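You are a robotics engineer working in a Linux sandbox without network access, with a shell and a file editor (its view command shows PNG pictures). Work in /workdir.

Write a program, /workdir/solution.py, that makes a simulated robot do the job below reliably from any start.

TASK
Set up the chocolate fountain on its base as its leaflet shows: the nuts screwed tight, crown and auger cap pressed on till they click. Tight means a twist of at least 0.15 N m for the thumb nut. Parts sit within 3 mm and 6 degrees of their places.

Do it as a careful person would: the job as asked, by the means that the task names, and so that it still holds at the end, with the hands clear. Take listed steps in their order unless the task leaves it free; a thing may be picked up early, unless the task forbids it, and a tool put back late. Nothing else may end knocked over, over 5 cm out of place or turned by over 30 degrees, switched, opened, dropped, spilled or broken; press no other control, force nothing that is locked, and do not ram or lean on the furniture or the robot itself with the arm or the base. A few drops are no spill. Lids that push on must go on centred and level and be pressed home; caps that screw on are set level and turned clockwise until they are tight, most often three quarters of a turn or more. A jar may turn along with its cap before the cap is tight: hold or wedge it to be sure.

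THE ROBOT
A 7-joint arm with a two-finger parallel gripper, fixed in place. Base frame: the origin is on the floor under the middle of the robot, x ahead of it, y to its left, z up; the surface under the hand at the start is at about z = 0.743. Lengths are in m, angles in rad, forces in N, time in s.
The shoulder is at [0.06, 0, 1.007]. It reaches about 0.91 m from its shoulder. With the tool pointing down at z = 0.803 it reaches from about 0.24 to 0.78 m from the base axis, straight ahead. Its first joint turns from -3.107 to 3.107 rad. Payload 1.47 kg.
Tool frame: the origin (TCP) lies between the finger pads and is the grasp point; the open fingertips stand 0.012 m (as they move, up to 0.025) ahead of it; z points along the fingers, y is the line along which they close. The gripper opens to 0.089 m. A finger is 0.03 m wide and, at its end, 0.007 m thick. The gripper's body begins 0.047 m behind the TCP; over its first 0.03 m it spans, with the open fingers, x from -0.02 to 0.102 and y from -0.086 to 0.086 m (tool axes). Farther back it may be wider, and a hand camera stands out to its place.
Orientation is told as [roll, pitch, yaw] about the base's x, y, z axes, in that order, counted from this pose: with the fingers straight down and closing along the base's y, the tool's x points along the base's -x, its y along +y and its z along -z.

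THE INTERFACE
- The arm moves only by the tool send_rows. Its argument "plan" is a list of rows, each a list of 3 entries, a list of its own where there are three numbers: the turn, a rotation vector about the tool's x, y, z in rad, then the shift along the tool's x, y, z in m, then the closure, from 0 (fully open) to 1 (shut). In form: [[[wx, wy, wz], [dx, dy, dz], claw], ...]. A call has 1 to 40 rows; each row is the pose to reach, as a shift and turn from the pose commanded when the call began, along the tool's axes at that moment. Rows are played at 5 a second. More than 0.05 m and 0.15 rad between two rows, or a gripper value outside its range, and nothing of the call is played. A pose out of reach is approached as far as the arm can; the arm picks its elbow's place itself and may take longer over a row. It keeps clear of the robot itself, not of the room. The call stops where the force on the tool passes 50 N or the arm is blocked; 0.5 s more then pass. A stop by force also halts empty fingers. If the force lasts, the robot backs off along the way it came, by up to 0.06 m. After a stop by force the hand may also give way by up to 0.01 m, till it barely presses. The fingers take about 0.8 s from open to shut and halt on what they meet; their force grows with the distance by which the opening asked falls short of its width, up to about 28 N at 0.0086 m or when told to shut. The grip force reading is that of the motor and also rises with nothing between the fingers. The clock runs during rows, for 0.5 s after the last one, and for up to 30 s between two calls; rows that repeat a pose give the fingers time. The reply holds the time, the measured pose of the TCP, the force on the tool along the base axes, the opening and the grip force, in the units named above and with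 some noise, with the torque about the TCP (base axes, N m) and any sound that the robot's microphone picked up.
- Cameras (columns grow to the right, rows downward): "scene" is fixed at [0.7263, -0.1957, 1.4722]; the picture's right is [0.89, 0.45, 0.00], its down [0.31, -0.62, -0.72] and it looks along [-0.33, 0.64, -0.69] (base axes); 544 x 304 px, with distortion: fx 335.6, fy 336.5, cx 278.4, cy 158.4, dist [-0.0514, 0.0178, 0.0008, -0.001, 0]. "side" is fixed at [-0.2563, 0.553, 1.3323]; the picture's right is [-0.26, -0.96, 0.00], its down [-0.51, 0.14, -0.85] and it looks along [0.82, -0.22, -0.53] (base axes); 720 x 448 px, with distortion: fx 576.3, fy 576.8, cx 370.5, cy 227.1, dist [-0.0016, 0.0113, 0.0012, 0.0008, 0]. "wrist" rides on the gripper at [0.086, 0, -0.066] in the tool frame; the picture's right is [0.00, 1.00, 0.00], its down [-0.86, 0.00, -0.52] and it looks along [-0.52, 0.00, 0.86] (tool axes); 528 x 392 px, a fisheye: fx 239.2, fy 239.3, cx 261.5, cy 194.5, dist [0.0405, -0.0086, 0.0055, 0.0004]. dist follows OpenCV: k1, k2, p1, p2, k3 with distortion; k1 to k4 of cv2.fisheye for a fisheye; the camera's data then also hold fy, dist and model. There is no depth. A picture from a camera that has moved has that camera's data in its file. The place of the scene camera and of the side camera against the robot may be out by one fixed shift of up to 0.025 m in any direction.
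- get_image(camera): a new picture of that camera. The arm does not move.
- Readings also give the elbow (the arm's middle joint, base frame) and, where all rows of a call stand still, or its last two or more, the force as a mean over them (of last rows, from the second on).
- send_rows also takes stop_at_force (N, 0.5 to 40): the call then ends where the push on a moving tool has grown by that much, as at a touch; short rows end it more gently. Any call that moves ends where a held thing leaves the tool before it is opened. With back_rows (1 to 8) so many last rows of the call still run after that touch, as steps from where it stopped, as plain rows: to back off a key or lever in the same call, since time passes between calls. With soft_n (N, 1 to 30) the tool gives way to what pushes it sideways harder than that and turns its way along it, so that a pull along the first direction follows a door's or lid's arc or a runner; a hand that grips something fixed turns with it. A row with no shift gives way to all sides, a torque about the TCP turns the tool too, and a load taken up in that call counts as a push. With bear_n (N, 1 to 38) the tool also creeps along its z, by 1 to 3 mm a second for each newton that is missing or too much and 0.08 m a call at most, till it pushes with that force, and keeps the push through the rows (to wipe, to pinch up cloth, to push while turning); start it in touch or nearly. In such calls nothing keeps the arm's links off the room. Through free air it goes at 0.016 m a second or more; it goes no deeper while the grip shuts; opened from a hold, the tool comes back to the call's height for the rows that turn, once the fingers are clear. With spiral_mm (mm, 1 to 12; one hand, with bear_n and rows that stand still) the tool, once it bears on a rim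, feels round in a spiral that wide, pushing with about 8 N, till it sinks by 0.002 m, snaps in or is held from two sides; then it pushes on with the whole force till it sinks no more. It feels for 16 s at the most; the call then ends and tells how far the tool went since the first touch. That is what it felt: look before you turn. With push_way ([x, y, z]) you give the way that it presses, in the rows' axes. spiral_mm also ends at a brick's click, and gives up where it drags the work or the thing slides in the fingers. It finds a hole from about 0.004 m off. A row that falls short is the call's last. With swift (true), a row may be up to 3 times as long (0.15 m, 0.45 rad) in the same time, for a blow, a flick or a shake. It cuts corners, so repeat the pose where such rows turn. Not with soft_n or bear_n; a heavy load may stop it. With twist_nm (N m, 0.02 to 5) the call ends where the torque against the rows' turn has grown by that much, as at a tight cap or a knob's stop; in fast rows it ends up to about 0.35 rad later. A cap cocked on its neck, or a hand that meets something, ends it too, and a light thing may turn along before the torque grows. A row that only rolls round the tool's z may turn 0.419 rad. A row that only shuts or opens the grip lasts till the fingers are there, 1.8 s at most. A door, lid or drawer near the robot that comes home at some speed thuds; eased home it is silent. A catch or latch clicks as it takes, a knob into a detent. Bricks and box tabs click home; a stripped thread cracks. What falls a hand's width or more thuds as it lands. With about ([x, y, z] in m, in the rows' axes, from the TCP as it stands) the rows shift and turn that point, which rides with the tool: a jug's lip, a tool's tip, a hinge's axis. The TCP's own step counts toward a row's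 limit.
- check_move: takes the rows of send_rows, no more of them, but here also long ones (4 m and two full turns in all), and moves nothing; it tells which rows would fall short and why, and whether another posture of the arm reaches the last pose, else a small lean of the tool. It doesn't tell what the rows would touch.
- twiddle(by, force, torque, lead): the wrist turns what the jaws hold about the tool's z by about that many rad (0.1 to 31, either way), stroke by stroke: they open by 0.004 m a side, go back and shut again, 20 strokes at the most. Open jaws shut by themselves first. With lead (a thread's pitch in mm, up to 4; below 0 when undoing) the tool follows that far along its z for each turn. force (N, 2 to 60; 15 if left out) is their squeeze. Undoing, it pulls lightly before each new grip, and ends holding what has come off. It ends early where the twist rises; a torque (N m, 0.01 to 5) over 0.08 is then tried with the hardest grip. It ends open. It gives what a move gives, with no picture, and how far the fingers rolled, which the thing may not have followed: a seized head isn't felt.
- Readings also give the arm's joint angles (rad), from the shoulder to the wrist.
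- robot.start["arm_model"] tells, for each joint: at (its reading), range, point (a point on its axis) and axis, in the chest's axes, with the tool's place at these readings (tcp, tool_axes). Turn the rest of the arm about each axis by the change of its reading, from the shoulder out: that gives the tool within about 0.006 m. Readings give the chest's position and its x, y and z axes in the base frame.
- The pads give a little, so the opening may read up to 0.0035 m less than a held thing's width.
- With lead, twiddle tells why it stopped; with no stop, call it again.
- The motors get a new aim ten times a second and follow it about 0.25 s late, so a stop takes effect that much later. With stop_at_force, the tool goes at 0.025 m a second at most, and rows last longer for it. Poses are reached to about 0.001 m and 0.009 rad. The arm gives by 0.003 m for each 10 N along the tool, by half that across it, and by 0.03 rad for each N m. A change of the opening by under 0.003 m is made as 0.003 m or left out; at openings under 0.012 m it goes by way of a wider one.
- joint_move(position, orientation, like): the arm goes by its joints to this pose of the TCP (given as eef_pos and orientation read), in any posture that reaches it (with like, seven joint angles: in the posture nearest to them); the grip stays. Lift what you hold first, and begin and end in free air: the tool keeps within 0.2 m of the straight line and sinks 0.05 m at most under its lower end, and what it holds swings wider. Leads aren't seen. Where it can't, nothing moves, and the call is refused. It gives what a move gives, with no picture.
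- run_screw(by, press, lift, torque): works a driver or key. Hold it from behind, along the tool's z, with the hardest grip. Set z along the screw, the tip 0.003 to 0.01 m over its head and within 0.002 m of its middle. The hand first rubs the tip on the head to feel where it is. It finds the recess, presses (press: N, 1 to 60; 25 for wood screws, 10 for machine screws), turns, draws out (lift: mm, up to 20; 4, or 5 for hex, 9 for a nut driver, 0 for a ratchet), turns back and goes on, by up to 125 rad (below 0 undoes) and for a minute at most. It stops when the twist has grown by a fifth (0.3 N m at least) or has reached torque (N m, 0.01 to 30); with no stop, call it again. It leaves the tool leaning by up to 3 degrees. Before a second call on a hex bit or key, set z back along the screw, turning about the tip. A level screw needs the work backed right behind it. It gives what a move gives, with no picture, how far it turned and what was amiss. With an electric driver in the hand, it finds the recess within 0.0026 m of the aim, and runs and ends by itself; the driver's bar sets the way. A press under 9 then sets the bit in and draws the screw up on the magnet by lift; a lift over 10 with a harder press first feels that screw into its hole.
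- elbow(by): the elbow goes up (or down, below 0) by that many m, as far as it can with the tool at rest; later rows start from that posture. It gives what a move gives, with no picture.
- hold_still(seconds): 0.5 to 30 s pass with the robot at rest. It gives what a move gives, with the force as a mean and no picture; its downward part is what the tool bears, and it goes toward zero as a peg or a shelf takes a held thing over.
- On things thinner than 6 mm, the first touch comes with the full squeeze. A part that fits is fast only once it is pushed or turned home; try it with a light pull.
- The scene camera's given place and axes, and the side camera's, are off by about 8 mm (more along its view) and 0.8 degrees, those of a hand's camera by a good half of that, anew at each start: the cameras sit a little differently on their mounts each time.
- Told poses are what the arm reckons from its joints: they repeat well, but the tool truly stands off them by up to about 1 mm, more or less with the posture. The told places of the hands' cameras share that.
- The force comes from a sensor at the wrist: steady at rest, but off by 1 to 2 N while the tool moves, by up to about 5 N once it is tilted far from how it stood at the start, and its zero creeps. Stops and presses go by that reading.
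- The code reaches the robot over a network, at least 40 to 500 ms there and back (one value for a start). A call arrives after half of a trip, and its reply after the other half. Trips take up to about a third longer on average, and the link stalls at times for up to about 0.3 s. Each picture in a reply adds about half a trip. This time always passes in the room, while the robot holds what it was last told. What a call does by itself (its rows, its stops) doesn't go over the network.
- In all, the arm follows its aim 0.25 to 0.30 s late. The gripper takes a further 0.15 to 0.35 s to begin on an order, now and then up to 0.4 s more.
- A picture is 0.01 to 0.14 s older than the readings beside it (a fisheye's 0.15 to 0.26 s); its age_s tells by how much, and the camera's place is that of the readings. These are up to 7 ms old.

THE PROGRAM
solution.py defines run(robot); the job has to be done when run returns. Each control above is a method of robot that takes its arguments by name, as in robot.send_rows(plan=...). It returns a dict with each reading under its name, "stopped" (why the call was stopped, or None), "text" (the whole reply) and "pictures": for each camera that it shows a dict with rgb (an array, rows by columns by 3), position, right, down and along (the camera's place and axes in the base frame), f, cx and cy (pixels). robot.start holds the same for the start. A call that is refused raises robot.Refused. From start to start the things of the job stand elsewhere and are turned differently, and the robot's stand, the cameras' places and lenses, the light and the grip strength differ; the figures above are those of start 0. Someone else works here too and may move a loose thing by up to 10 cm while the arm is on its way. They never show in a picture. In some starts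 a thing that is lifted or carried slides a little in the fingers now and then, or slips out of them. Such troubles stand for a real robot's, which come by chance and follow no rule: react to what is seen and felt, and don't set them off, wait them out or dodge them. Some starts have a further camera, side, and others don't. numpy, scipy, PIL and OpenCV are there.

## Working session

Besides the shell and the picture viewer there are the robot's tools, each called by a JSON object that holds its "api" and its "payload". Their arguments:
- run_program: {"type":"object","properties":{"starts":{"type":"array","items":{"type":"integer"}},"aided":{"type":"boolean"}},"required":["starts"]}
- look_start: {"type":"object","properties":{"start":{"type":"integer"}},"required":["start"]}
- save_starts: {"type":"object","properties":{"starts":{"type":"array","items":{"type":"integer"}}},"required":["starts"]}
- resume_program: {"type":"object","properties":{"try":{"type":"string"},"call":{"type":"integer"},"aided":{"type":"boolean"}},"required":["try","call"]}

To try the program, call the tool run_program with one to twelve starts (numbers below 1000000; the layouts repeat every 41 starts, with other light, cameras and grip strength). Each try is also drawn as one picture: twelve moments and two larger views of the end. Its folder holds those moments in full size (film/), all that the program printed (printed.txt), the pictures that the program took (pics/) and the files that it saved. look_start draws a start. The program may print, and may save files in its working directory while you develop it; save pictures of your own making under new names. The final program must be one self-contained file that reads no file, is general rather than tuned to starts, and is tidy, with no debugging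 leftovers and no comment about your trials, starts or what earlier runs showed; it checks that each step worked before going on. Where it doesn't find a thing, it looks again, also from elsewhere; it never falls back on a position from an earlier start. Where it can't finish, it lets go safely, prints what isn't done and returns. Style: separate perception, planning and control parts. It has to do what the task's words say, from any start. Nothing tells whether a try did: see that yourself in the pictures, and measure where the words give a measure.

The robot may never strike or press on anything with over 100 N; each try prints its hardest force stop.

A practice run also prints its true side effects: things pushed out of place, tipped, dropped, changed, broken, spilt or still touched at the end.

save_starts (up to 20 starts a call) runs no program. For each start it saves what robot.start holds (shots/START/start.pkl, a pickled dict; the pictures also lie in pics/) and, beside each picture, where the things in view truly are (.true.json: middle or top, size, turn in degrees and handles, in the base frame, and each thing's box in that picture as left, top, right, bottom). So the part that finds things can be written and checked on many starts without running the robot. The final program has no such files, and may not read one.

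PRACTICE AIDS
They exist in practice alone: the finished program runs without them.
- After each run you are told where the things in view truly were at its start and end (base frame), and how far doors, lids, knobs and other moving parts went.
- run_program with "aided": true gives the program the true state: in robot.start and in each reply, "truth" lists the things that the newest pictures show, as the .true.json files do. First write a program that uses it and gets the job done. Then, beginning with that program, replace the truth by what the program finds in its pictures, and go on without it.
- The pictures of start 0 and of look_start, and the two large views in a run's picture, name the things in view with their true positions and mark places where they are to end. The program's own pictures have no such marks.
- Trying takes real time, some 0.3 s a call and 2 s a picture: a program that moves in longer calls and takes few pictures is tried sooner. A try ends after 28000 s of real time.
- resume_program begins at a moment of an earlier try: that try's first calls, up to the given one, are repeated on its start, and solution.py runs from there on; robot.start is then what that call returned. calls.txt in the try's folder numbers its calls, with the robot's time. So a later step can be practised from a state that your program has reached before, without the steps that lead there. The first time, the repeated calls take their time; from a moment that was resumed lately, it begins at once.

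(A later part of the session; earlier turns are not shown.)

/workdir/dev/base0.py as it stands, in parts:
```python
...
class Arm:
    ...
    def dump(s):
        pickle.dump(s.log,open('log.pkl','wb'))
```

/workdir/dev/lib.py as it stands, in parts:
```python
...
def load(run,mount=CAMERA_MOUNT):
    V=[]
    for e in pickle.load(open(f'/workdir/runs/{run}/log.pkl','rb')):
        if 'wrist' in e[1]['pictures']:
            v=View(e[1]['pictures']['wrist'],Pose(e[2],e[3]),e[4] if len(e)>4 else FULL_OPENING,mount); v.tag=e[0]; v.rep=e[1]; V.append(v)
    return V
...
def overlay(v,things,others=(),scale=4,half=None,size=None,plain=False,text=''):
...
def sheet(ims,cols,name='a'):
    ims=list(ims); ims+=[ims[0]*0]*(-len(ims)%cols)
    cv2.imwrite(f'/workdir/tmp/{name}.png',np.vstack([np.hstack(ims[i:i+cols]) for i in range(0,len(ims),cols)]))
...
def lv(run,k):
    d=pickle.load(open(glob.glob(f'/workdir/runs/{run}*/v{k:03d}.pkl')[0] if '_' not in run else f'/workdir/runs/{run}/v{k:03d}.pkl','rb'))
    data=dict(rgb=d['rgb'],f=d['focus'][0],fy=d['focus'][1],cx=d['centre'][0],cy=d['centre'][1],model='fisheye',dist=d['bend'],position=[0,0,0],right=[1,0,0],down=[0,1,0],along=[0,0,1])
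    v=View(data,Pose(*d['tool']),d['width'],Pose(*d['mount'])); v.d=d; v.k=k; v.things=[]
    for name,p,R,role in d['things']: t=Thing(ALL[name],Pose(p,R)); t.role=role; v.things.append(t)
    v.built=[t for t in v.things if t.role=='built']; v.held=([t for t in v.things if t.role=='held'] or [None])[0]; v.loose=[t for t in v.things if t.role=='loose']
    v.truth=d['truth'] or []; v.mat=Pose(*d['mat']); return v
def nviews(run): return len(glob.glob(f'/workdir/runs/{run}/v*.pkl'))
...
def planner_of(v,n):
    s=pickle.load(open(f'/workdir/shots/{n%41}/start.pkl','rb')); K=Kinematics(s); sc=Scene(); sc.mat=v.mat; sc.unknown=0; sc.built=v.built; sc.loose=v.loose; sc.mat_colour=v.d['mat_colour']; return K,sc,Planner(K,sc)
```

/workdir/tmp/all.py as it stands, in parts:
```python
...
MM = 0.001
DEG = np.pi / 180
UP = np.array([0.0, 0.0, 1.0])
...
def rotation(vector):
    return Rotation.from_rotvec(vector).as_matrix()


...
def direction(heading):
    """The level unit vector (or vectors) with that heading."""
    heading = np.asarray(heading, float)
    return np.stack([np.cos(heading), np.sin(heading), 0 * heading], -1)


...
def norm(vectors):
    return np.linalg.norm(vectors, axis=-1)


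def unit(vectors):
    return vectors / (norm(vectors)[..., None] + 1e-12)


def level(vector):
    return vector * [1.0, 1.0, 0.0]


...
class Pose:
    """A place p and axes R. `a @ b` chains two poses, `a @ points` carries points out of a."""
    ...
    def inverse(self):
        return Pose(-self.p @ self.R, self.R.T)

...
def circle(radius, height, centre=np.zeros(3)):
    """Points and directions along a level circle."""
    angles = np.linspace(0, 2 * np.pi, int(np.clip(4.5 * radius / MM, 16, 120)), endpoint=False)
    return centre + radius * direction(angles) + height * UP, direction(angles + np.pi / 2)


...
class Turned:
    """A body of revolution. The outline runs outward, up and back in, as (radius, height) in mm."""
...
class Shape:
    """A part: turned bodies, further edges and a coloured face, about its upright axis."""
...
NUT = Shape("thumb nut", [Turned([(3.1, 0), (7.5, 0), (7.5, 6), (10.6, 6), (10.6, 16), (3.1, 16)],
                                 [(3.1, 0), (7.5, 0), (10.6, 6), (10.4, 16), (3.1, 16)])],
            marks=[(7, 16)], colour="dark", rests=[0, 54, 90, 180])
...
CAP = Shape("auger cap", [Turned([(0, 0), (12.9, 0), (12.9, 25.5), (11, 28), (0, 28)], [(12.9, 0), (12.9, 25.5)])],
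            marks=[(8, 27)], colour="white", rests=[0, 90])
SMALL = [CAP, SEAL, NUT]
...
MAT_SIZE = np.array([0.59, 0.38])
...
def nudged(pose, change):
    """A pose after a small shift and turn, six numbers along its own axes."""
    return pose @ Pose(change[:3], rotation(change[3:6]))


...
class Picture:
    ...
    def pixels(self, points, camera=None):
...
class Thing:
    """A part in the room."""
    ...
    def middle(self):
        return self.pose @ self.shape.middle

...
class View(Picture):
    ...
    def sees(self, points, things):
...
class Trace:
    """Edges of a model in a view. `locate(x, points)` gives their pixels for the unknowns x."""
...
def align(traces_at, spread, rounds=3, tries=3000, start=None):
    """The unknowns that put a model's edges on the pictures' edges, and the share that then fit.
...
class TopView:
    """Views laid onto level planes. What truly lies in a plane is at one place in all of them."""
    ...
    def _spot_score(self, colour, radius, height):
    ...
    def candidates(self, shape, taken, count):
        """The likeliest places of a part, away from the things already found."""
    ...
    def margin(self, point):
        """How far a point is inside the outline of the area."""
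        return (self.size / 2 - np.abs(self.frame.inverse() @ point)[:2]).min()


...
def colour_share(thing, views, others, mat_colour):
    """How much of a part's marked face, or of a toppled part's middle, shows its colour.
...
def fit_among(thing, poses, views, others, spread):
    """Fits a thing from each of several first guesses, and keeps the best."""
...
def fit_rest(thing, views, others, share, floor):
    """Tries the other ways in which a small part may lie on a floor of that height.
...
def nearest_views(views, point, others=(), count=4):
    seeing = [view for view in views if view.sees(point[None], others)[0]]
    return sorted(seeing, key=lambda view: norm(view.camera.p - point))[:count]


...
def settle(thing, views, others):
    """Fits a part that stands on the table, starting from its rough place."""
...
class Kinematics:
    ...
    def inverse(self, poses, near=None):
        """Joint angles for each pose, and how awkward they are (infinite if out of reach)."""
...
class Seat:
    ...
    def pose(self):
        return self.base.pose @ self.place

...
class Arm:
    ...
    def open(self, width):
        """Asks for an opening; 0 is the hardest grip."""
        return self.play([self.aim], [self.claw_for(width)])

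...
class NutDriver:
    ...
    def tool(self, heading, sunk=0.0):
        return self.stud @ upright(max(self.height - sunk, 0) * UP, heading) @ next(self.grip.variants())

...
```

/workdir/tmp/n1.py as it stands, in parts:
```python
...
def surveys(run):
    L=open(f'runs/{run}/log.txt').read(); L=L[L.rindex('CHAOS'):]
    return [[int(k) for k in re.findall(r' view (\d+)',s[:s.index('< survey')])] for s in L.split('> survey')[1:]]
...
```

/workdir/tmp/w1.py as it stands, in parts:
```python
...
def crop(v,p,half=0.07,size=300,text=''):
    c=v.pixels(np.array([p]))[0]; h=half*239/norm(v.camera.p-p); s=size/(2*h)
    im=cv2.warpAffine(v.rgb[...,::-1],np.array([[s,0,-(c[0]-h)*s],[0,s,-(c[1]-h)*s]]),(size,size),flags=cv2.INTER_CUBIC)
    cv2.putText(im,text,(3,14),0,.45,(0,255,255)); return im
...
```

View /workdir/tmp/a.png

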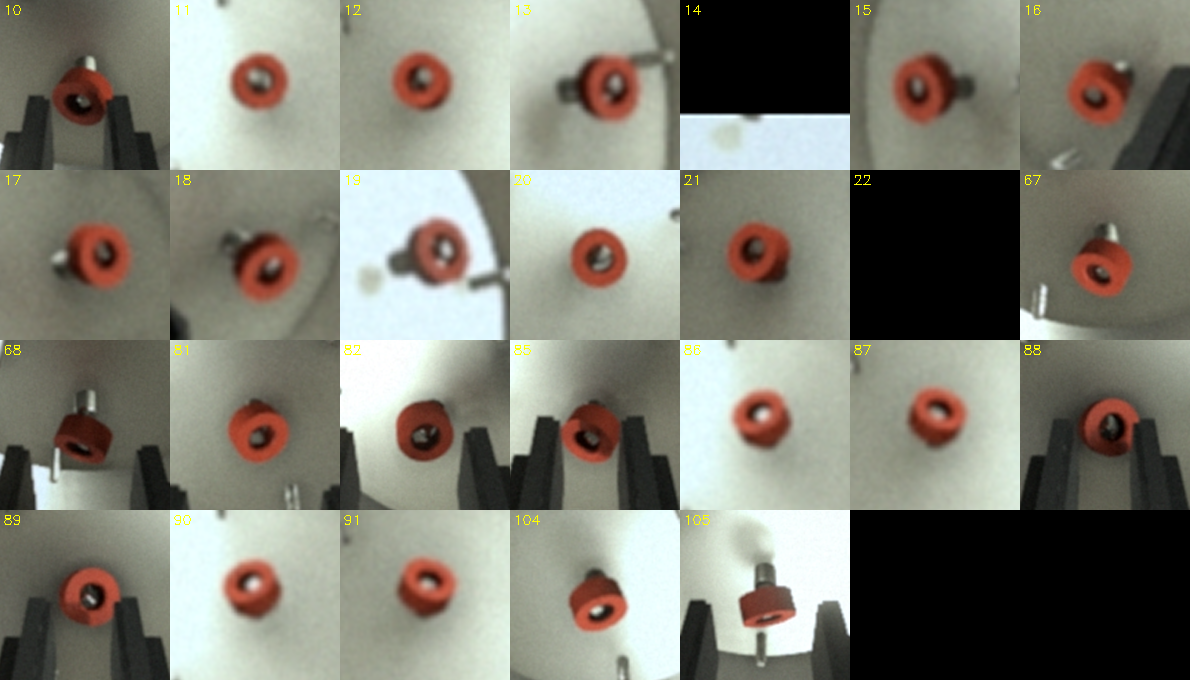

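```bash
cd /workdir && W=900 dev/L 039_start92 | grep -E 'survey|TROUBLE|> pick|refit|DONE|turn_base' | sed -E 's/<(tower|crumb screen|largest tier|large tier|small tier|smallest tier|crown|auger cap|auger|shaft seal) [^>]*> ?//g' | cut -c1-260 | grep -v '> survey' | head -70
```

```text
 22 38.2 < survey [<base [647.8 348.4 815.8] t0.0 y45.7 s0.72> <thumb nut [585.2 465.4 743.1] t3.3 s0.80> <thumb nut [502.1 446.6 743.3] t2.7 s0.77> <thumb nut [542. 65.6 743.4] t11.6 s0.77>] mount [-1.3 -0.1 2.2 -5.6 0.5 -1.3] cpu21
 22 38.2 > pick seat[647.8 348.4 815.8]
 28 71.3 = refit -> True
 31 75.0 = refit -> True
 66 133.2 < fit_next DONE 1 cpu23
 66 133.2 > pick seat[648.2 348.9 826.6]
 69 141.3 = refit -> True
 72 145.3 = refit -> True
 94 188.3 < fit_next DONE 2 cpu3
 94 188.3 > pick seat[647.7 348.7 816.2]
 99 196.6 = refit -> True
 102 200.6 = refit -> True
 128 246.7 < fit_next DONE 3 cpu4
 128 246.7 > pick <thumb nut [585.2 465.4 743.1] t3.3 s0.80> None
 132 255.2 = refit <thumb nut [585.2 465.4 743.1] t3.3 s0.80> -> <thumb nut [586.5 465.4 743.4] t0.1 s0.69> True
 135 258.9 = refit <thumb nut [586.5 465.4 743.4] t0.1 s0.69> -> <thumb nut [586.5 465.4 743.4] t0.1 s0.00> False
 135 258.9 TROUBLE pick the thumb nut is no longer where it was
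 156 293.9 < survey [<base [648.2 348.6 816.3] t0.0 y45.7 s0.72> <thumb nut [502.3 447.1 743.2] t2.3 s0.82> <thumb nut [541.9 65.2 743. ] t10.5 s0.80> <thumb nut [795.7 -2.5 756.3] t115.7 s0.39>] mount [-1.3 -0.1 2.2 -5.6 0.5 -1.3] cpu17
 156 293.9 > pick <thumb nut [502.3 447.1 743.2] t2.3 s0.82> None
 160 319.8 = refit <thumb nut [502.3 447.1 743.2] t2.3 s0.82> -> <thumb nut [503.3 446.9 743.5] t3.6 s0.75> True
 163 323.2 = refit <thumb nut [503.3 446.9 743.5] t3.6 s0.75> -> <thumb nut [503. 446.9 744. ] t3.0 s0.67> True
 255 539.5 < fit_next DONE 4 cpu19
 255 539.5 > pick <thumb nut [541.9 65.2 743. ] t10.5 s0.80> None
 259 549.5 = refit <thumb nut [541.9 65.2 743. ] t10.5 s0.80> -> <thumb nut [542.2 65.5 743. ] t10.2 s0.61> True
 262 553.1 = refit <thumb nut [542.2 65.5 743. ] t10.2 s0.61> -> <thumb nut [541.6 65.4 741.6] t11.2 s0.57> True
 365 792.7 < fit_next DONE 5 cpu2
 365 792.7 > turn_base 1.2217 [0.6265, 0.3353, 0.8164]
 379 834.0 < turn_base cpu4
 379 834.0 > turn_base 0.3491 [0.6261, 0.3359, 0.8164]
 391 869.6 < turn_base cpu3
 391 869.6 > pick <thumb nut [795.7 -2.5 756.3] t115.7 s0.39> None
 395 879.8 = refit <thumb nut [795.7 -2.5 756.3] t115.7 s0.39> -> <thumb nut [794. -1.5 758. ] t131.6 s0.52> True
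 398 883.5 = refit <thumb nut [794. -1.5 758. ] t131.6 s0.52> -> <thumb nut [794. -1.5 758. ] t131.6 s0.00> False
 398 883.5 TROUBLE pick the thumb nut is no longer where it was
 417 916.3 < survey [<base [636.1 338.8 816.3] t0.0 y123.5 s0.72> <thumb nut [614.2 295. 820.3] t0.0 s0.44> <thumb nut [685. 341.8 820.3] t0.0 s0.46> <thumb nut [798.3 -1.5 756.6] t116.9 s0.44>] mount [-1.3 -0.1 2.2 -5.6 0.5 -1.3] cpu16
 417 916.3 > pick <thumb nut [798.3 -1.5 756.6] t116.9 s0.44> None
 421 940.7 = refit <thumb nut [798.3 -1.5 756.6] t116.9 s0.44> -> <thumb nut [789.3 7. 746.1] t47.7 s0.36> True
 425 945.8 = refit <thumb nut [789.3 7. 746.1] t47.7 s0.36> -> <thumb nut [789.3 7. 746.1] t47.7 s0.00> False
 425 945.8 TROUBLE pick the thumb nut is no longer where it was
 445 980.1 < survey [<base [636.3 338.8 816.4] t0.0 y123.4 s0.72> <thumb nut [614.3 295. 820.4] t0.0 s0.44> <thumb nut [685.2 341.7 820.4] t0.0 s0.46> <thumb nut [796.3 -5.2 756.4] t116.0 s0.38>] mount [-1.3 -0.1 2.2 -5.6 0.5 -1.3] cpu14
 445 980.1 > pick <thumb nut [796.3 -5.2 756.4] t116.0 s0.38> None
 448 1000.5 = refit <thumb nut [796.3 -5.2 756.4] t116.0 s0.38> -> <thumb nut [796.3 -5.2 756.4] t116.0 s0.00> False
 448 1000.5 TROUBLE pick the thumb nut is no longer where it was
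 487 1090.2 < survey [<base [636.4 339. 816.5] t0.0 y123.5 s0.72> <thumb nut [614.5 295.1 820.5] t0.0 s0.44> <thumb nut [685.3 342. 820.5] t0.0 s0.46> ] mount [-1.3 -0.1 2.2 -5.6 0.5 -1.3] cpu47
 487 1090.2 TROUBLE fit_next the thumb nut is not to be found
 506 1147.3 < survey [<base [636.1 338.5 815.9] t0.0 y123.7 s0.72> <thumb nut [614.4 294.6 819.9] t0.0 s0.44> <thumb nut [685. 341.7 819.9] t0.0 s0.46> <thumb nut [725.2 -62. 753.1] t86.0 s0.33>] mount [-1.3 -0.1 2.2 -5.6 0.5 -1.3] cpu18
 506 1147.3 > pick <thumb nut [725.2 -62. 753.1] t86.0 s0.33> None
 510 1172.7 = refit <thumb nut [725.2 -62. 753.1] t86.0 s0.33> -> <thumb nut [725.2 -62. 753.1] t86.0 s0.00> False
 510 1172.7 TROUBLE pick the thumb nut is no longer where it was
 529 1207.1 < survey [<base [636.3 338.8 816. ] t0.0 y123.6 s0.72> <thumb nut [614.5 294.9 820. ] t0.0 s0.44> <thumb nut [685.2 341.9 820. ] t0.0 s0.46> <thumb nut [715.1 296.3 822.1] t71.4 s0.48>] mount [-1.3 -0.1 2.2 -5.6 0.5 -1.3] cpu18
 529 1207.1 > pick <thumb nut [715.1 296.3 822.1] t71.4 s0.48> None
 529 1207.1 TROUBLE pick the hand cannot get at the toppled thumb nut
 550 1257.4 < survey [<base [636.5 338.8 815.7] t0.0 y123.4 s0.72> <thumb nut [614.6 295. 819.7] t0.0 s0.44> <thumb nut [685.4 341.8 819.7] t0.0 s0.46> <thumb nut [715.2 295.8 822.1] t71.1 s0.49>] mount [-1.3 -0.1 2.2 -5.6 0.5 -1.3] cpu19
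 550 1257.4 > pick <thumb nut [715.2 295.8 822.1] t71.1 s0.49> None
 550 1257.4 TROUBLE pick the hand cannot get at the toppled thumb nut
 588 1360.6 < survey [<base [636.1 338.5 816.4] t0.0 y123.6 s0.72> <thumb nut [614.3 294.6 820.4] t0.0 s0.44> <thumb nut [685. 341.6 820.4] t0.0 s0.46> <thumb nut [676.8 259. 820. ] t69.4 s0.51>] mount [-1.3 -0.1 2.2 -5.6 0.5 -1.3] cpu44
 588 1360.6 > pick <thumb nut [676.8 259. 820. ] t69.4 s0.51> None
 588 1360.6 TROUBLE pick the hand cannot get at the toppled thumb nut
 609 1418.6 < survey [<base [636.3 338.6 815.7] t0.0 y123.7 s0.72> <thumb nut [614.6 294.7 819.7] t0.0 s0.44> <thumb nut [685.2 341.8 819.7] t0.0 s0.46> <thumb nut [714.8 296.6 820.8] t71.4 s0.48>] mount [-1.3 -0.1 2.2 -5.6 0.5 -1.3] cpu18
 609 1418.6 > pick <thumb nut [714.8 296.6 820.8] t71.4 s0.48> None
 609 1418.6 TROUBLE pick the hand cannot get at the toppled thumb nut
 629 1466.9 < survey [<base [636.3 338.8 816. ] t0.0 y123.5 s0.72> <thumb nut [614.4 294.9 820. ] t0.0 s0.44> <thumb nut [685.2 341.7 820. ] t0.0 s0.46> <thumb nut [714.7 295.2 823.1] t71.2 s0.45>] mount [-1.3 -0.1 2.2 -5.6 0.5 -1.3] cpu19
 629 1466.9 > pick <thumb nut [714.7 295.2 823.1] t71.2 s0.45> None
 629 1466.9 TROUBLE pick the hand cannot get at the toppled thumb nut
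 648 1515.8 < survey [<base [636.5 338.6 816.1] t0.0 y123.6 s0.72> <thumb nut [614.6 294.8 820.1] t0.0 s0.44> <thumb nut [685.4 341.7 820.1] t0.0 s0.46> <thumb nut [786.6 -14.9 756.8] t115.0 s0.36>] mount [-1.3 -0.1 2.2 -5.6 0.5 -1.3] cpu15
 648 1515.8 > pick <thumb nut [786.6 -14.9 756.8] t115.0 s0.36> None
 652 1538.8 = refit <thumb nut [786.6 -14.9 756.8] t115.0 s0.36> -> <thumb nut [786.6 -14.9 756.8] t115.0 s0.00> False
 652 1538.8 TROUBLE pick the thumb nut is no longer where it was
```

```bash
cd /workdir && cat > tmp/s3.py <<'E'
exec(open('/workdir/tmp/w1.py').read().split("if __name__")[0])
def views_between(run,a,b):
    L=open(f'runs/{run}/log.txt').read().split('\n')
    return [int(l.split()[-1]) for l in L if re.search(r' view \d+',l) and a<int(l.split()[0])<=b]
if __name__=='__main__':
    run='039_start92'; p=np.array([0.645,0.459,0.751])
    ks=views_between(run,135,156)+views_between(run,448,487); print(ks)
    V=[lv(run,k) for k in ks]; print(V[0].mat.inverse()@p)
    ims=[]
    for v in V:
        im=crop(v,p,.06,200,text='%d %d'%(v.k,v.sees(p[None],v.built)[0])); cv2.circle(im,(100,100),22,(0,255,0),1); ims.append(im)
    sheet(ims,6)
E
python3 tmp/s3.py; ls runs/039_start92 | grep -v pkl; ls runs/039_start92/film
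```

```text
[25, 26, 27, 28, 29, 59, 60, 61, 62, 63, 64, 65, 66, 67, 68, 69]
[-0.09  0.16  0.01]
calls.txt
film
film.png
log.txt
pics
printed.txt
solution.py
00_0s.png
01_63s.png
02_98s.png
03_171s.png
04_244s.png
05_357s.png
06_499s.png
07_691s.png
08_908s.png
09_1125s.png
10_1328s.png
11_1543s.png
```

View /workdir/tmp/a.png

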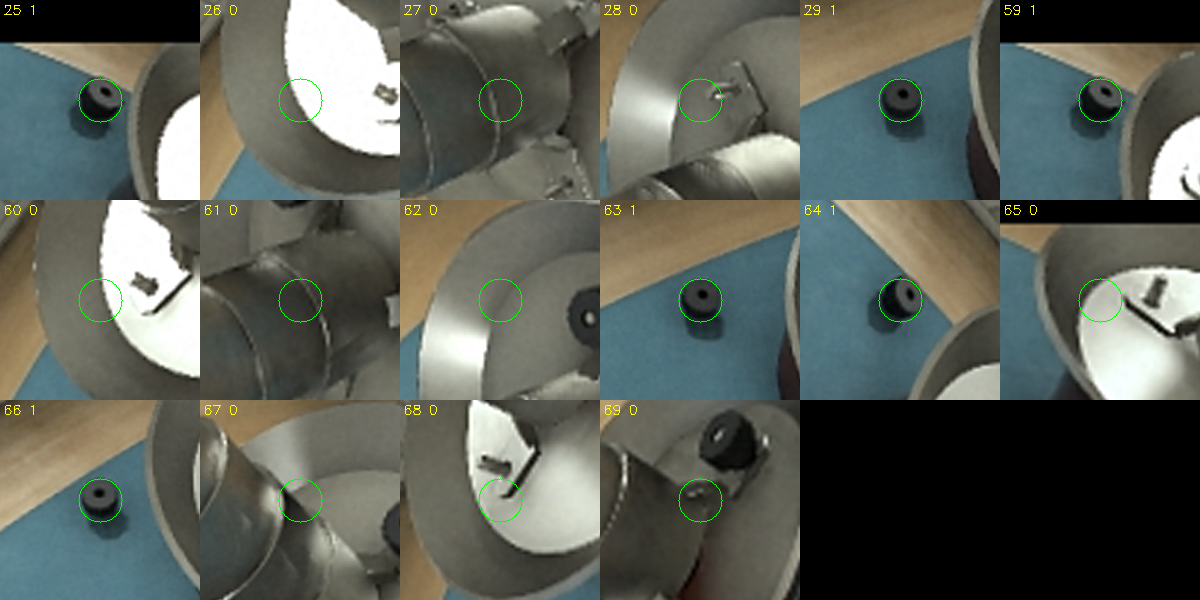

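```bash
cd /workdir && cat > tmp/s4.py <<'E'
exec(open('/workdir/tmp/s3.py').read().split("if __name__")[0].replace("exec(open('/workdir/tmp/w1.py').read().split(\"","")) if 0 else None
exec(open('/workdir/tmp/w1.py').read().split("if __name"+"__")[0])
def views_between(run,a,b):
    L=open(f'runs/{run}/log.txt').read().split('\n')
    return [int(l.split()[-1]) for l in L if re.search(r' view \d+',l) and a<int(l.split()[0])<=b]
if __name__=='__main__':
    run='039_start92'; p=np.array([0.645,0.459,0.751]); ims=[]
    for a,b in((135,156),(448,487)):
        V=[lv(run,k) for k in views_between(run,a,b)]; K,sc,P=planner_of(V[-1],92)
        for hiding in ([],sc.built):
            tv=TopView(V,sc.mat,MAT_SIZE+.24,sc.mat_colour,hiding); t=time.time()
            s=tv._spot_score('dark',7*MM,16*MM); d=norm(level(tv.ground-p)); print('spot %.2f'%s[d<.012].max(),[(np.round(c[:2]*1e3).tolist(),round(float(s[norm(tv.ground-c)<.002].max()),2)) for c in tv.candidates(NUT,sc.built,7)],time.time()-t)
    V=[lv(run,k) for k in views_between(run,135,156)]
    for q in ([.7957,-.0025,.753],[.725,-.062,.753],[.715,.296,.825]):
        q=np.array(q); print(sc.mat.inverse()@q)
        near=nearest_views(V,q,sc.built); near=(near*4)[:4]
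        for v in near: im=crop(v,q,.06,200,text='%d'%v.k); cv2.circle(im,(100,100),22,(0,255,0),1); ims.append(im)
    sheet(ims,4)
E
sed -i 1d tmp/s4.py; python3 tmp/s4.py
```

```text
spot 0.26 [([541.0, 65.0], 0.58), ([502.0, 447.0], 0.55), ([787.0, 0.0], 0.43), ([676.0, 50.0], 0.39), ([835.0, -47.0], 0.37), ([739.0, -49.0], 0.36), ([855.0, 8.0], 0.36)] 0.4839901924133301
spot 0.49 [([541.0, 65.0], 0.58), ([502.0, 447.0], 0.56), ([643.0, 460.0], 0.49), ([787.0, 0.0], 0.43), ([676.0, 50.0], 0.39), ([835.0, -47.0], 0.37), ([739.0, -49.0], 0.36)] 0.4808642864227295
spot 0.28 [([785.0, -9.0], 0.42), ([836.0, -48.0], 0.4), ([849.0, 11.0], 0.33), ([679.0, 51.0], 0.33), ([768.0, -27.0], 0.3), ([788.0, -95.0], 0.3), ([858.0, 3.0], 0.3)] 0.7478296756744385
spot 0.48 [([643.0, 460.0], 0.48), ([785.0, -9.0], 0.42), ([836.0, -48.0], 0.4), ([849.0, 11.0], 0.33), ([679.0, 51.0], 0.33), ([677.0, 281.0], 0.38), ([840.0, 445.0], 0.3)] 0.8402724266052246
[ 0.34 -0.06  0.01]
[ 0.33 -0.15  0.01]
[0.07 0.09 0.08]
```

View /workdir/tmp/a.png

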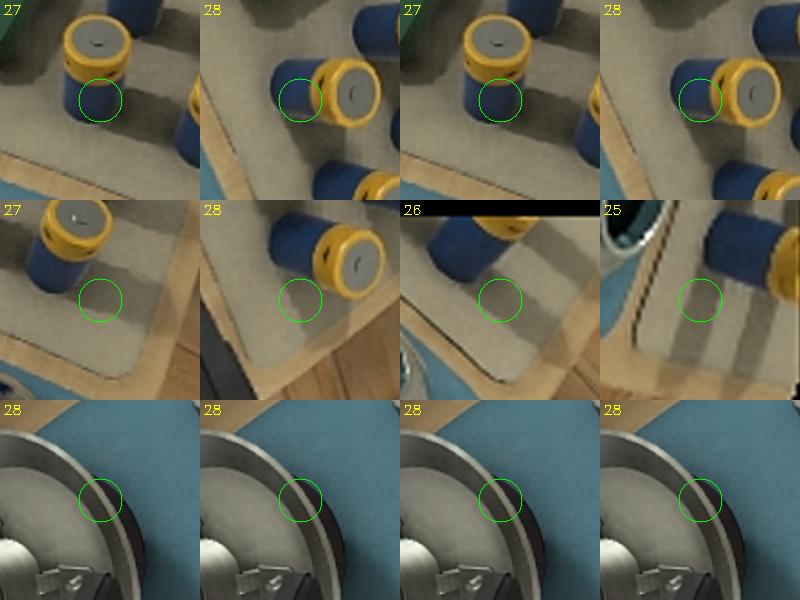

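```bash
cd /workdir && nproc && free -g | head -2 && cat > tmp/sv.py <<'E'
# index of all logged surveys
import glob,re,pickle
S=[]
for d in sorted(glob.glob('runs/0[23][0-9]_start*')):
    if int(d[5:8])<26: continue
    try: L=open(d+'/log.txt').read().split('\n')
    except: continue
    ks=None; n=0
    for i,l in enumerate(L):
        if '> survey' in l: ks=[]; wanted=l
        elif ks is not None and re.search(r' view \d+',l): ks.append(int(l.split()[-1]))
        elif '< survey' in l and ks is not None:
            nxt=next((int(x.split()[-1]) for x in L[i:] if re.search(r' view \d+',x)),None)
            S.append(dict(run=d[5:],n=n,ks=ks,line=l,wanted=wanted,next=nxt,call=int(l.split()[0]))); n+=1; ks=None
pickle.dump(S,open('tmp/surveys.pkl','wb')); print(len(S),sum(s['n']==0 for s in S))
import collections; print(collections.Counter(s['run'][:3] for s in S))
E
python3 tmp/sv.py
```

```text
2
               total        used        free      shared  buff/cache   available
Mem:               3           0           3           0           0           3
329 104
Counter({'035': 76, '039': 49, '027': 39, '028': 38, '026': 27, '030': 27, '031': 22, '033': 14, '029': 12, '032': 12, '034': 7, '038': 3, '036': 2, '037': 1})
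```

```bash
cd /workdir && cat > tmp/sv2.py <<'E'
import os; os.environ['OMP_NUM_THREADS']=os.environ['OPENBLAS_NUM_THREADS']='1'
exec(open('/workdir/dev/lib.py').read()); cv2.setNumThreads(1)
S=[s for s in pickle.load(open('tmp/surveys.pkl','rb')) if s['next'] is not None and len(s['ks'])>2 and (s['n']<3 or s['n']%4==0)]
part=int(sys.argv[1]); out=[]
for s in S[part::2]:
    V=[lv(s['run'],k) for k in s['ks']]; w=lv(s['run'],s['next']); mount=Pose(*w.d['mount'])
    for v in V: v.camera=v.tool@mount
    known=w.built+[t for t in w.loose if t.shape not in SMALL]; small=[t for t in w.loose if t.shape in SMALL]; mc=w.d['mat_colour']
    for where,tv,taken in (('mat',TopView(V,w.mat,MAT_SIZE+.24,mc,known),known),('bowl',TopView(V,Pose(w.built[0].pose.p),np.array([.15,.15]),mc,w.built),w.built[1:])):
        for shape in SMALL:
            n=sum(t.shape is shape for t in small)
            for rank,place in enumerate(tv.candidates(shape,taken,(4+n) if where=='mat' else 3)):
                t=Thing(shape,Pose(place)); near=nearest_views(V,place+shape.top*UP,known); sh=settle(t,near,known)
                if colour_share(t,near,known,mc)>.3: sh=fit_rest(t,near,known,sh,place[2]-MM)
                c=colour_share(t,near,known,mc)
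                if sh*min(1,c/.6)<.15: continue
                out.append(dict(s=s,where=where,shape=shape.name,rank=rank,p=t.pose.p,R=t.pose.R,share=sh,colour=c,near=[v.k for v in near],margin=tv.margin(t.middle),
                    logged=any(u.shape is shape and norm(level(u.middle-t.middle))<.008 and abs(u.middle[2]-t.middle[2])<.02 for u in small)))
    pickle.dump(out,open(f'tmp/cands{part}.pkl','wb'))
print(len(S),len(out))
E
(python3 tmp/sv2.py 0 > tmp/sv0.txt 2>&1 &) ; (sleep 3; python3 tmp/sv2.py 1 > tmp/sv1.txt 2>&1 &) ; sleep 5; W=260 dev/L 039_start82 | awk '/DONE 12/{f=1} f' | grep -vE 'fit_fountain|come_down|> survey|fallen|recover|fit_next$' | sed -E 's/<(base|tower|crumb screen|largest tier|large tier|small tier|smallest tier|crown|auger|shaft seal|thumb nut) \[[^>]*> ?//g' | cut -c1-200 | head -70
```

```text
 659 1607.7 < fit_next DONE 12 cpu4
 659 1607.7 > pick <auger cap [314.9 310.4 743.7] t2.0 s0.80> seat[554.1 433.9 972.5]
 662 1617.5 = refit <auger cap [314.9 310.4 743.7] t2.0 s0.80> -> <auger cap [315.6 311. 743.6] t1.7 s0.95> True
 666 1623.7 = refit <auger cap [315.6 311. 743.6] t1.7 s0.95> -> <auger cap [315.4 310.9 743.6] t1.9 s0.89> True
 668 1629.2 > close_on <<run_path>.Grip object at 0x7fcdad19d400>
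 669 1630.9 < close_on True cpu0
 672 1634.6 = fit_held <auger cap [314.8 310.8 783.1] t2.0 s0.89> -> <auger cap [314.7 310.9 782.8] t2.4 s0.64> 0.6374
 672 1634.6 > bring seat[554.1 433.9 972.5]
 673 1638.3 TROUBLE travel the auger cap left the fingers
 693 1679.4 < survey [<thumb nut [
 693 1679.4 > pick <auger cap [393.2 361. 755.7] t87.5 s0.62> seat[553.7 433.8 972.2]
 696 1692.6 = refit <auger cap [393.2 361. 755.7] t87.5 s0.62> -> <auger cap [400.1 361.5 752.7] t75.3 s0.70> True
 699 1697.6 = refit <auger cap [400.1 361.5 752.7] t75.3 s0.70> -> <auger cap [400.1 361.5 752.7] t75.3 s0.00> False
 699 1697.6 TROUBLE pick the auger cap is no longer where it was
 717 1734.7 < survey [<thumb nut [
 717 1734.7 > pick <auger cap [394.1 361.4 755.2] t85.9 s0.61> seat[553.7 433.8 972.4]
 720 1747.6 = refit <auger cap [394.1 361.4 755.2] t85.9 s0.61> -> <auger cap [421.8 358.5 753.6] t80.1 s0.63> True
 723 1752.2 = refit <auger cap [421.8 358.5 753.6] t80.1 s0.63> -> <auger cap [420. 358.8 756.8] t83.1 s0.39> True
 725 1757.6 > close_on <<run_path>.Grip object at 0x7fcdad19d400>
 726 1759.4 < close_on True cpu0
 729 1763.0 = fit_held <auger cap [420.2 358.5 796.8] t83.1 s0.39> -> <auger cap [419.8 358.6 796.5] t83.5 s0.33> 0.3338
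 729 1763.0 > put_down
 731 1771.3 > release 0.0400
 733 1774.6 < put_down cpu0
 748 1805.0 < survey [<thumb nut [
 748 1805.0 > pick <auger cap [236.1 448.2 769.9] t178.3 s0.78> seat[553.6 434. 972.3]
 753 1821.3 = refit <auger cap [236.1 448.2 769.9] t178.3 s0.78> -> <auger cap [236.7 449. 770.4] t178.9 s0.63> True
 756 1826.5 = refit <auger cap [236.7 449. 770.4] t178.9 s0.63> -> <auger cap [236.7 449. 770.4] t178.9 s0.00> False
 756 1826.5 TROUBLE pick the auger cap is no longer where it was
 775 1863.7 < survey [<thumb nut [
 775 1863.7 > pick <auger cap [236.3 447.6 770.2] t177.8 s0.72> seat[554. 433.9 971.9]
 779 1880.3 = refit <auger cap [236.3 447.6 770.2] t177.8 s0.72> -> <auger cap [235.9 448. 770.6] t178.7 s0.64> True
 782 1885.3 = refit <auger cap [235.9 448. 770.6] t178.7 s0.64> -> <auger cap [236.6 448.1 770. ] t179.8 s0.41> True
 784 1891.3 > close_on <<run_path>.Grip object at 0x7fcdad19d400>
 785 1893.0 < close_on True cpu0
 788 1896.8 = fit_held <auger cap [236.4 448.5 810.1] t179.8 s0.41> -> <auger cap [238.3 448.8 811.3] t175.1 s0.56> 0.5579
 788 1896.8 > put_down
 791 1908.9 > release 0.0400
 793 1911.9 < put_down cpu0
 809 1943.6 < survey [<thumb nut [
 809 1943.6 > pick <auger cap [217.6 441. 757. ] t93.6 s0.61> seat[553.6 433.9 972.2]
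 812 1955.9 = refit <auger cap [217.6 441. 757. ] t93.6 s0.61> -> <auger cap [218. 441.9 755.2] t81.8 s0.75> True
 815 1960.5 = refit <auger cap [218. 441.9 755.2] t81.8 s0.75> -> <auger cap [214.6 440.6 755.4] t87.6 s0.59> True
 817 1966.2 > close_on <<run_path>.Grip object at 0x7fcdad19d400>
 818 1967.9 < close_on True cpu0
 821 1971.5 = fit_held <auger cap [214.7 440.5 795.4] t87.6 s0.59> -> <auger cap [214.5 440.5 794.9] t87.2 s0.72> 0.7161
 821 1971.5 > put_down
 825 1984.6 > untangle
 827 1994.7 < untangle cpu0
 830 2006.2 > release 0.0400
 832 2009.5 < put_down cpu0
 847 2039.6 < survey [<thumb nut [
 847 2039.6 > pick <auger cap [230.1 446.7 769.7] t178.6 s0.76> seat[553.3 433.5 972.4]
 850 2053.8 = refit <auger cap [230.1 446.7 769.7] t178.6 s0.76> -> <auger cap [231.1 446.8 770.2] t179.0 s0.65> True
 853 2058.8 = refit <auger cap [231.1 446.8 770.2] t179.0 s0.65> -> <auger cap [231.1 446.8 770.2] t179.0 s0.00> False
 853 2058.8 TROUBLE pick the auger cap is no longer where it was
 874 2100.7 < survey [<thumb nut [
 874 2100.7 > pick <auger cap [230.6 446.8 769.8] t178.4 s0.75> seat[553.2 433.7 972.2]
 877 2113.6 = refit <auger cap [230.6 446.8 769.8] t178.4 s0.75> -> <auger cap [230.4 447. 771.2] t174.1 s0.64> True
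 880 2118.7 = refit <auger cap [230.4 447. 771.2] t174.1 s0.64> -> <auger cap [231. 446.7 770.1] t175.6 s0.52> True
 882 2124.6 > close_on <<run_path>.Grip object at 0x7fcdad19d400>
 883 2126.3 < close_on True cpu0
 886 2130.0 = fit_held <auger cap [231.1 446.9 810. ] t175.6 s0.52> -> <auger cap [231.1 446.7 810.2] t175.5 s0.43> 0.4261
 886 2130.0 > put_down
 889 2142.1 > release 0.0400
 891 2145.2 < put_down cpu0
 907 2176.8 < survey [<thumb nut [
 907 2176.8 > pick <auger cap [224.5 440.5 754.3] t78.7 s0.60> seat[553.4 433.6 972.2]
 910 2188.3 = refit <auger cap [224.5 440.5 754.3] t78.7 s0.60> -> <auger cap [224.2 440.1 753.7] t78.5 s0.63> True
 913 2192.9 = refit <auger cap [224.2 440.1 753.7] t78.5 s0.63> -> <auger cap [224.7 440.1 754.9] t79.6 s0.57> True
```

```bash
cd /workdir && cat > tmp/s5.py <<'E'
exec(open('/workdir/tmp/s4.py').read().split("if __name"+"__==")[0])
run='039_start82'; ims=[]
for a,b,p in((674,700,(.405,.36,.756)),(718,730,(.407,.36,.756)),(733,757,(.236,.448,.757)),(793,822,(.225,.44,.756))):
    V=[lv(run,k) for k in views_between(run,a,b)]; p=np.array(p)
    V=[v for v in V if v.sees(p[None],v.built)[0]][-7:]
    row=[crop(v,p+UP*.04*(v.held is not None),.035,170,text=str(v.k)) for v in V]; ims+=row+[row[0]*0]*(7-len(row))
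sheet(ims,7)
E
python3 tmp/s5.py
```

```text
(no output)
```

View /workdir/tmp/a.png

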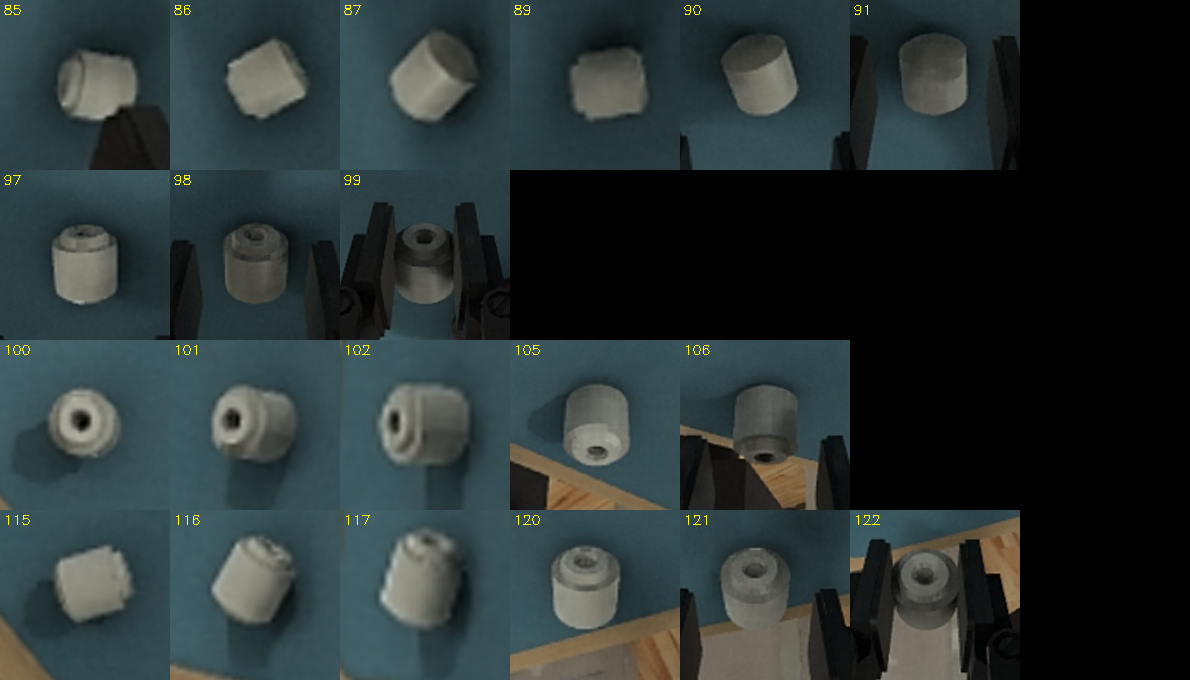

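```bash
cd /workdir && cat > tmp/s6.py <<'E'
exec(open('/workdir/tmp/s4.py').read().split("if __name"+"__==")[0])
ims=[]
def capviews(run):
    n=nviews(run); out=[]
    for k in range(n-8,n):
        v=lv(run,k); c=[t for t in v.things if t.shape is CAP]
        if c: out.append((v,c[0]))
    return out
for run in('039_start83','039_start87'):
    for v,c in capviews(run)[-6:]:
        im=crop(v,c.middle,.024,200,text=f'{v.k} {c.role}'); ims.append(np.clip(im*1.3,0,255).astype(np.uint8))
run='039_start82'
for k,p in((85,(.405,.36,.756)),(89,(.405,.36,.756)),(91,(.405,.36,.756)),(98,(.407,.36,.756)),(105,(.236,.448,.757)),(121,(.228,.44,.756))):
    ims.append(np.clip(crop(lv(run,k),np.array(p),.024,200,text=str(k))*1.5,0,255).astype(np.uint8))
sheet(ims,6)
E
python3 tmp/s6.py; grep -h -A3 '"auger cap"' shots/0/pics/*wrist*.true.json | head -5; python3 -c "
import json,glob
for f in glob.glob('/workdir/shots/0/pics/*.true.json'):
    for t in json.load(open(f))['things']:
        if 'cap' in t['name']: print(t)" | head -3
```

```text
{"time_s": 0.0, "things": [{"name": "fountain base", "centre": [0.536, 0.45, 0.791], "size": [0.188, 0.188, 0.097], "yaw": -47.0, "tilt": 0, "foot_top_z": [0.743, 0.84], "box": [318, 127, 427, 238]}, {"name": "shaft seal", "centre": [0.325, 0.567, 0.748], "size": [0.022, 0.022, 0.01], "yaw": 16.0, "tilt": 0, "foot_top_z": [0.743, 0.753], "box": [425, 53, 442, 70]}, {"name": "fountain auger", "centre": [0.38, 0.497, 0.824], "size": [0.026, 0.026, 0.162], "yaw": -45.0, "tilt": 0, "foot_top_z": [0.743, 0.905], "box": [390, 76, 462, 113]}, {"name": "fountain tower", "centre": [0.427, 0.649, 0.822], "size": [0.107, 0.094, 0.158], "yaw": 94.0, "tilt": 0, "foot_top_z": [0.743, 0.901], "box": [424, 91, 519, 170]}, {"name": "crumb screen", "centre":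 [0.258, 0.471, 0.755], "size": [0.139, 0.139, 0.024], "yaw": -44.0, "tilt": 0, "foot_top_z": [0.743, 0.767], "box": [336, -44, 450, 68]}, {"name": "largest tier", "centre": [0.712, 0.314, 0.756], "size": [0.122, 0.122, 0.027], "yaw": -47.0, "tilt": 0, "foot_top_z": [0.743, 0.77], "box": [254, 217, 311, 259]}, {"name": "large tier", "centre": [0.508, 0.165, 0.756], "size": [0.104, 0.104, 0.027], "yaw": -120.0, "tilt": 0, "foot_top_z": [0.743, 0.77], "box": [174, 120, 233, 177]}, {"name": "small tier", "centre": [0.584, 0.27, 0.756], "size": [0.086, 0.086, 0.027], "yaw": -42.0, "tilt": 0, "foot_top_z": [0.743, 0.77], "box": [239, 166, 285, 207]}, {"name": "smallest tier", "centre": [0.435, 0.287, 0.756], "size": [0.07, 0.07, 0.027], "yaw": -23.0, "tilt": 0, "foot_top_z": [0.743, 0.77], "box": [252, 87, 295, 129]}, {"name": "thumb nut", "centre": [0.369, 0.546, 0.751], "size": [0.022, 0.022, 0.016], "yaw": 115.0, "tilt": 0, "foot_top_z": [0.743, 0.759], "box": [415, 76, 430, 86]}, {"name": "thumb nut", "centre": [0.644, 0.378, 0.751], "size": [0.022, 0.022, 0.016], "yaw": 31.0, "tilt": 0, "foot_top_z": [0.743, 0.759], "box": [311, 210, 321, 221]}, {"name": "thumb nut", "centre": [0.383, 0.225, 0.75], "size": [0.022, 0.022, 0.016], "yaw": 119.0, "tilt": 17, "foot_top_z": [0.738, 0.761], "box": [224, 68, 240, 83]}, {"name": "fountain crown", "centre": [0.369, 0.379, 0.754], "size": [0.056, 0.056, 0.022], "yaw": 96.0, "tilt": 0, "foot_top_z": [0.743, 0.765], "box": [314, 50, 355, 91]}, {"name": "auger cap", "centre": [0.316, 0.31, 0.757], "size": [0.026, 0.026, 0.028], "yaw": -53.0, "tilt": 0, "foot_top_z": [0.743, 0.771], "box": [280, 23, 301, 43]}, {"name": "lantern cell", "centre": [0.649, 0.058, 0.774], "size": [0.033, 0.033, 0.061], "yaw": -45.0, "tilt": 0, "foot_top_z":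 [0.743, 0.804], "box": [145, 207, 171, 238]}, {"name": "lantern cell", "centre": [0.697, 0.106, 0.774], "size": [0.033, 0.033, 0.061], "yaw": -45.0, "tilt": 0, "foot_top_z": [0.743, 0.804], "box": [171, 225, 196, 257]}]}
{'name': 'auger cap', 'centre': [0.316, 0.31, 0.757], 'size': [0.026, 0.026, 0.028], 'yaw': -53.0, 'tilt': 0, 'foot_top_z': [0.743, 0.771], 'box': [280, 23, 301, 43]}
{'name': 'auger cap', 'centre': [0.316, 0.31, 0.757], 'size': [0.026, 0.026, 0.028], 'yaw': -53.0, 'tilt': 0, 'foot_top_z': [0.743, 0.771], 'box': [418, 324, 437, 348]}
{'name': 'auger cap', 'centre': [0.316, 0.31, 0.757], 'size': [0.026, 0.026, 0.028], 'yaw': -53.0, 'tilt': 0, 'foot_top_z': [0.743, 0.771], 'box': [223, 173, 233, 185]}
```

View /workdir/tmp/a.png

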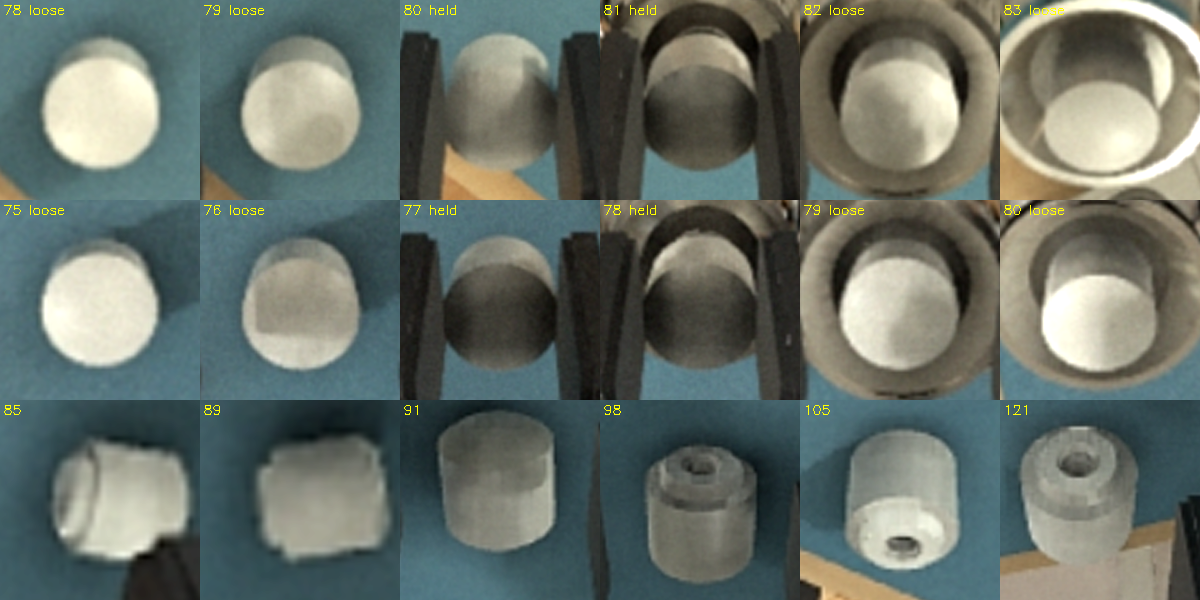

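```bash
cd /workdir && cat > tmp/s7.py <<'E'
exec(open('/workdir/tmp/s4.py').read().split("if __name"+"__==")[0])
def make(rb=9.4,zs=4.5,zt=25.8,rh=3.8):
    return Shape("auger cap",[Turned([(rh,0),(rb,0),(rb,zs),(12.9,zs),(12.9,zt),(7,27.4),(0,28),(0,12),(rh,12)],[(rh,0),(rb,0),(rb,zs),(12.9,zs),(12.9,zt)])],marks=[(8,27)],colour='white',rests=[0,90,180])
run='039_start82'; sets=[]
for ks,p,ax in(((85,86,87,89,90,91,97,98),(.407,.36,.756),90),((100,101,102,105,106,112,113),(.2365,.448,.757),180),((115,116,117,120,121),(.228,.44,.756),90)):
    V=[lv(run,k) for k in ks]; t=Thing(make(),Pose()); mid=np.array(p)
    turns=[rotation(ax*DEG*w) for w in direction(np.arange(0,360,15 if ax==90 else 360)*DEG)]
    sh=fit_among(t,[Pose(mid-R@t.shape.middle,R) for R in turns],V,[],[3*MM]*3+[6*DEG]*3); print(sh,t.middle*1e3,t.pose.tilt/DEG,t.pose.axis); sets.append((V,t))
ims=[]
for V,t in sets:
    rings=t.shape.bodies[0].rings; pose=t.pose; nominal=[(3.8,0),(9.4,0),(9.4,4.5),(12.9,4.5),(12.9,25.8)]
    def traces_at(x):
        t.pose=nudged(pose,x)
        for v in V:
            for j,(P,T) in enumerate(rings):
                def loc(x,P,v=v,j=j):
                    dr=[x[6],x[7],x[7],x[8],x[8]][j]; dz=[0,0,x[9],x[9],x[10]][j]
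                    return v.pixels(nudged(pose,x)@(P+dr*unit(level(P))+dz*UP))
                seen=v.sees(t.pose@P,[t]); yield Trace(v,loc,P[seen],T[seen])
    x,sh=align(traces_at,[.7*MM]*3+[2*DEG,2*DEG,0]+[.7*MM]*5); print('rh rb r zs zt',np.array([3.8,9.4,12.9,4.5,25.8])+x[6:]*1e3,sh)
    t.pose=pose; ims+=[overlay(v,[t],size=200,text=str(v.k)) for v in V[-4:]]
sheet([np.clip(i*1.4,0,255).astype(np.uint8) for i in ims],6)
E
python3 tmp/s7.py
```

```text
0.6358512547065487 [410.08 359.8  756.58] 85.03740205054419 [ 0.99 -0.09  0.09]
0.6390238941737043 [236.45 448.12 758.06] 179.3535067072424 [-0.01 -0.01 -1.  ]
0.6271009699671786 [226.37 444.82 755.72] 89.37062686822932 [0.94 0.33 0.01]
rh rb r zs zt [ 4.56  8.59 12.92  4.17 25.19] 0.6471289843424588
rh rb r zs zt [ 4.42  8.5  12.88  4.19 25.14] 0.7108828794364603
rh rb r zs zt [ 3.8   8.09 13.03  3.72 24.91] 0.622318836585185
```

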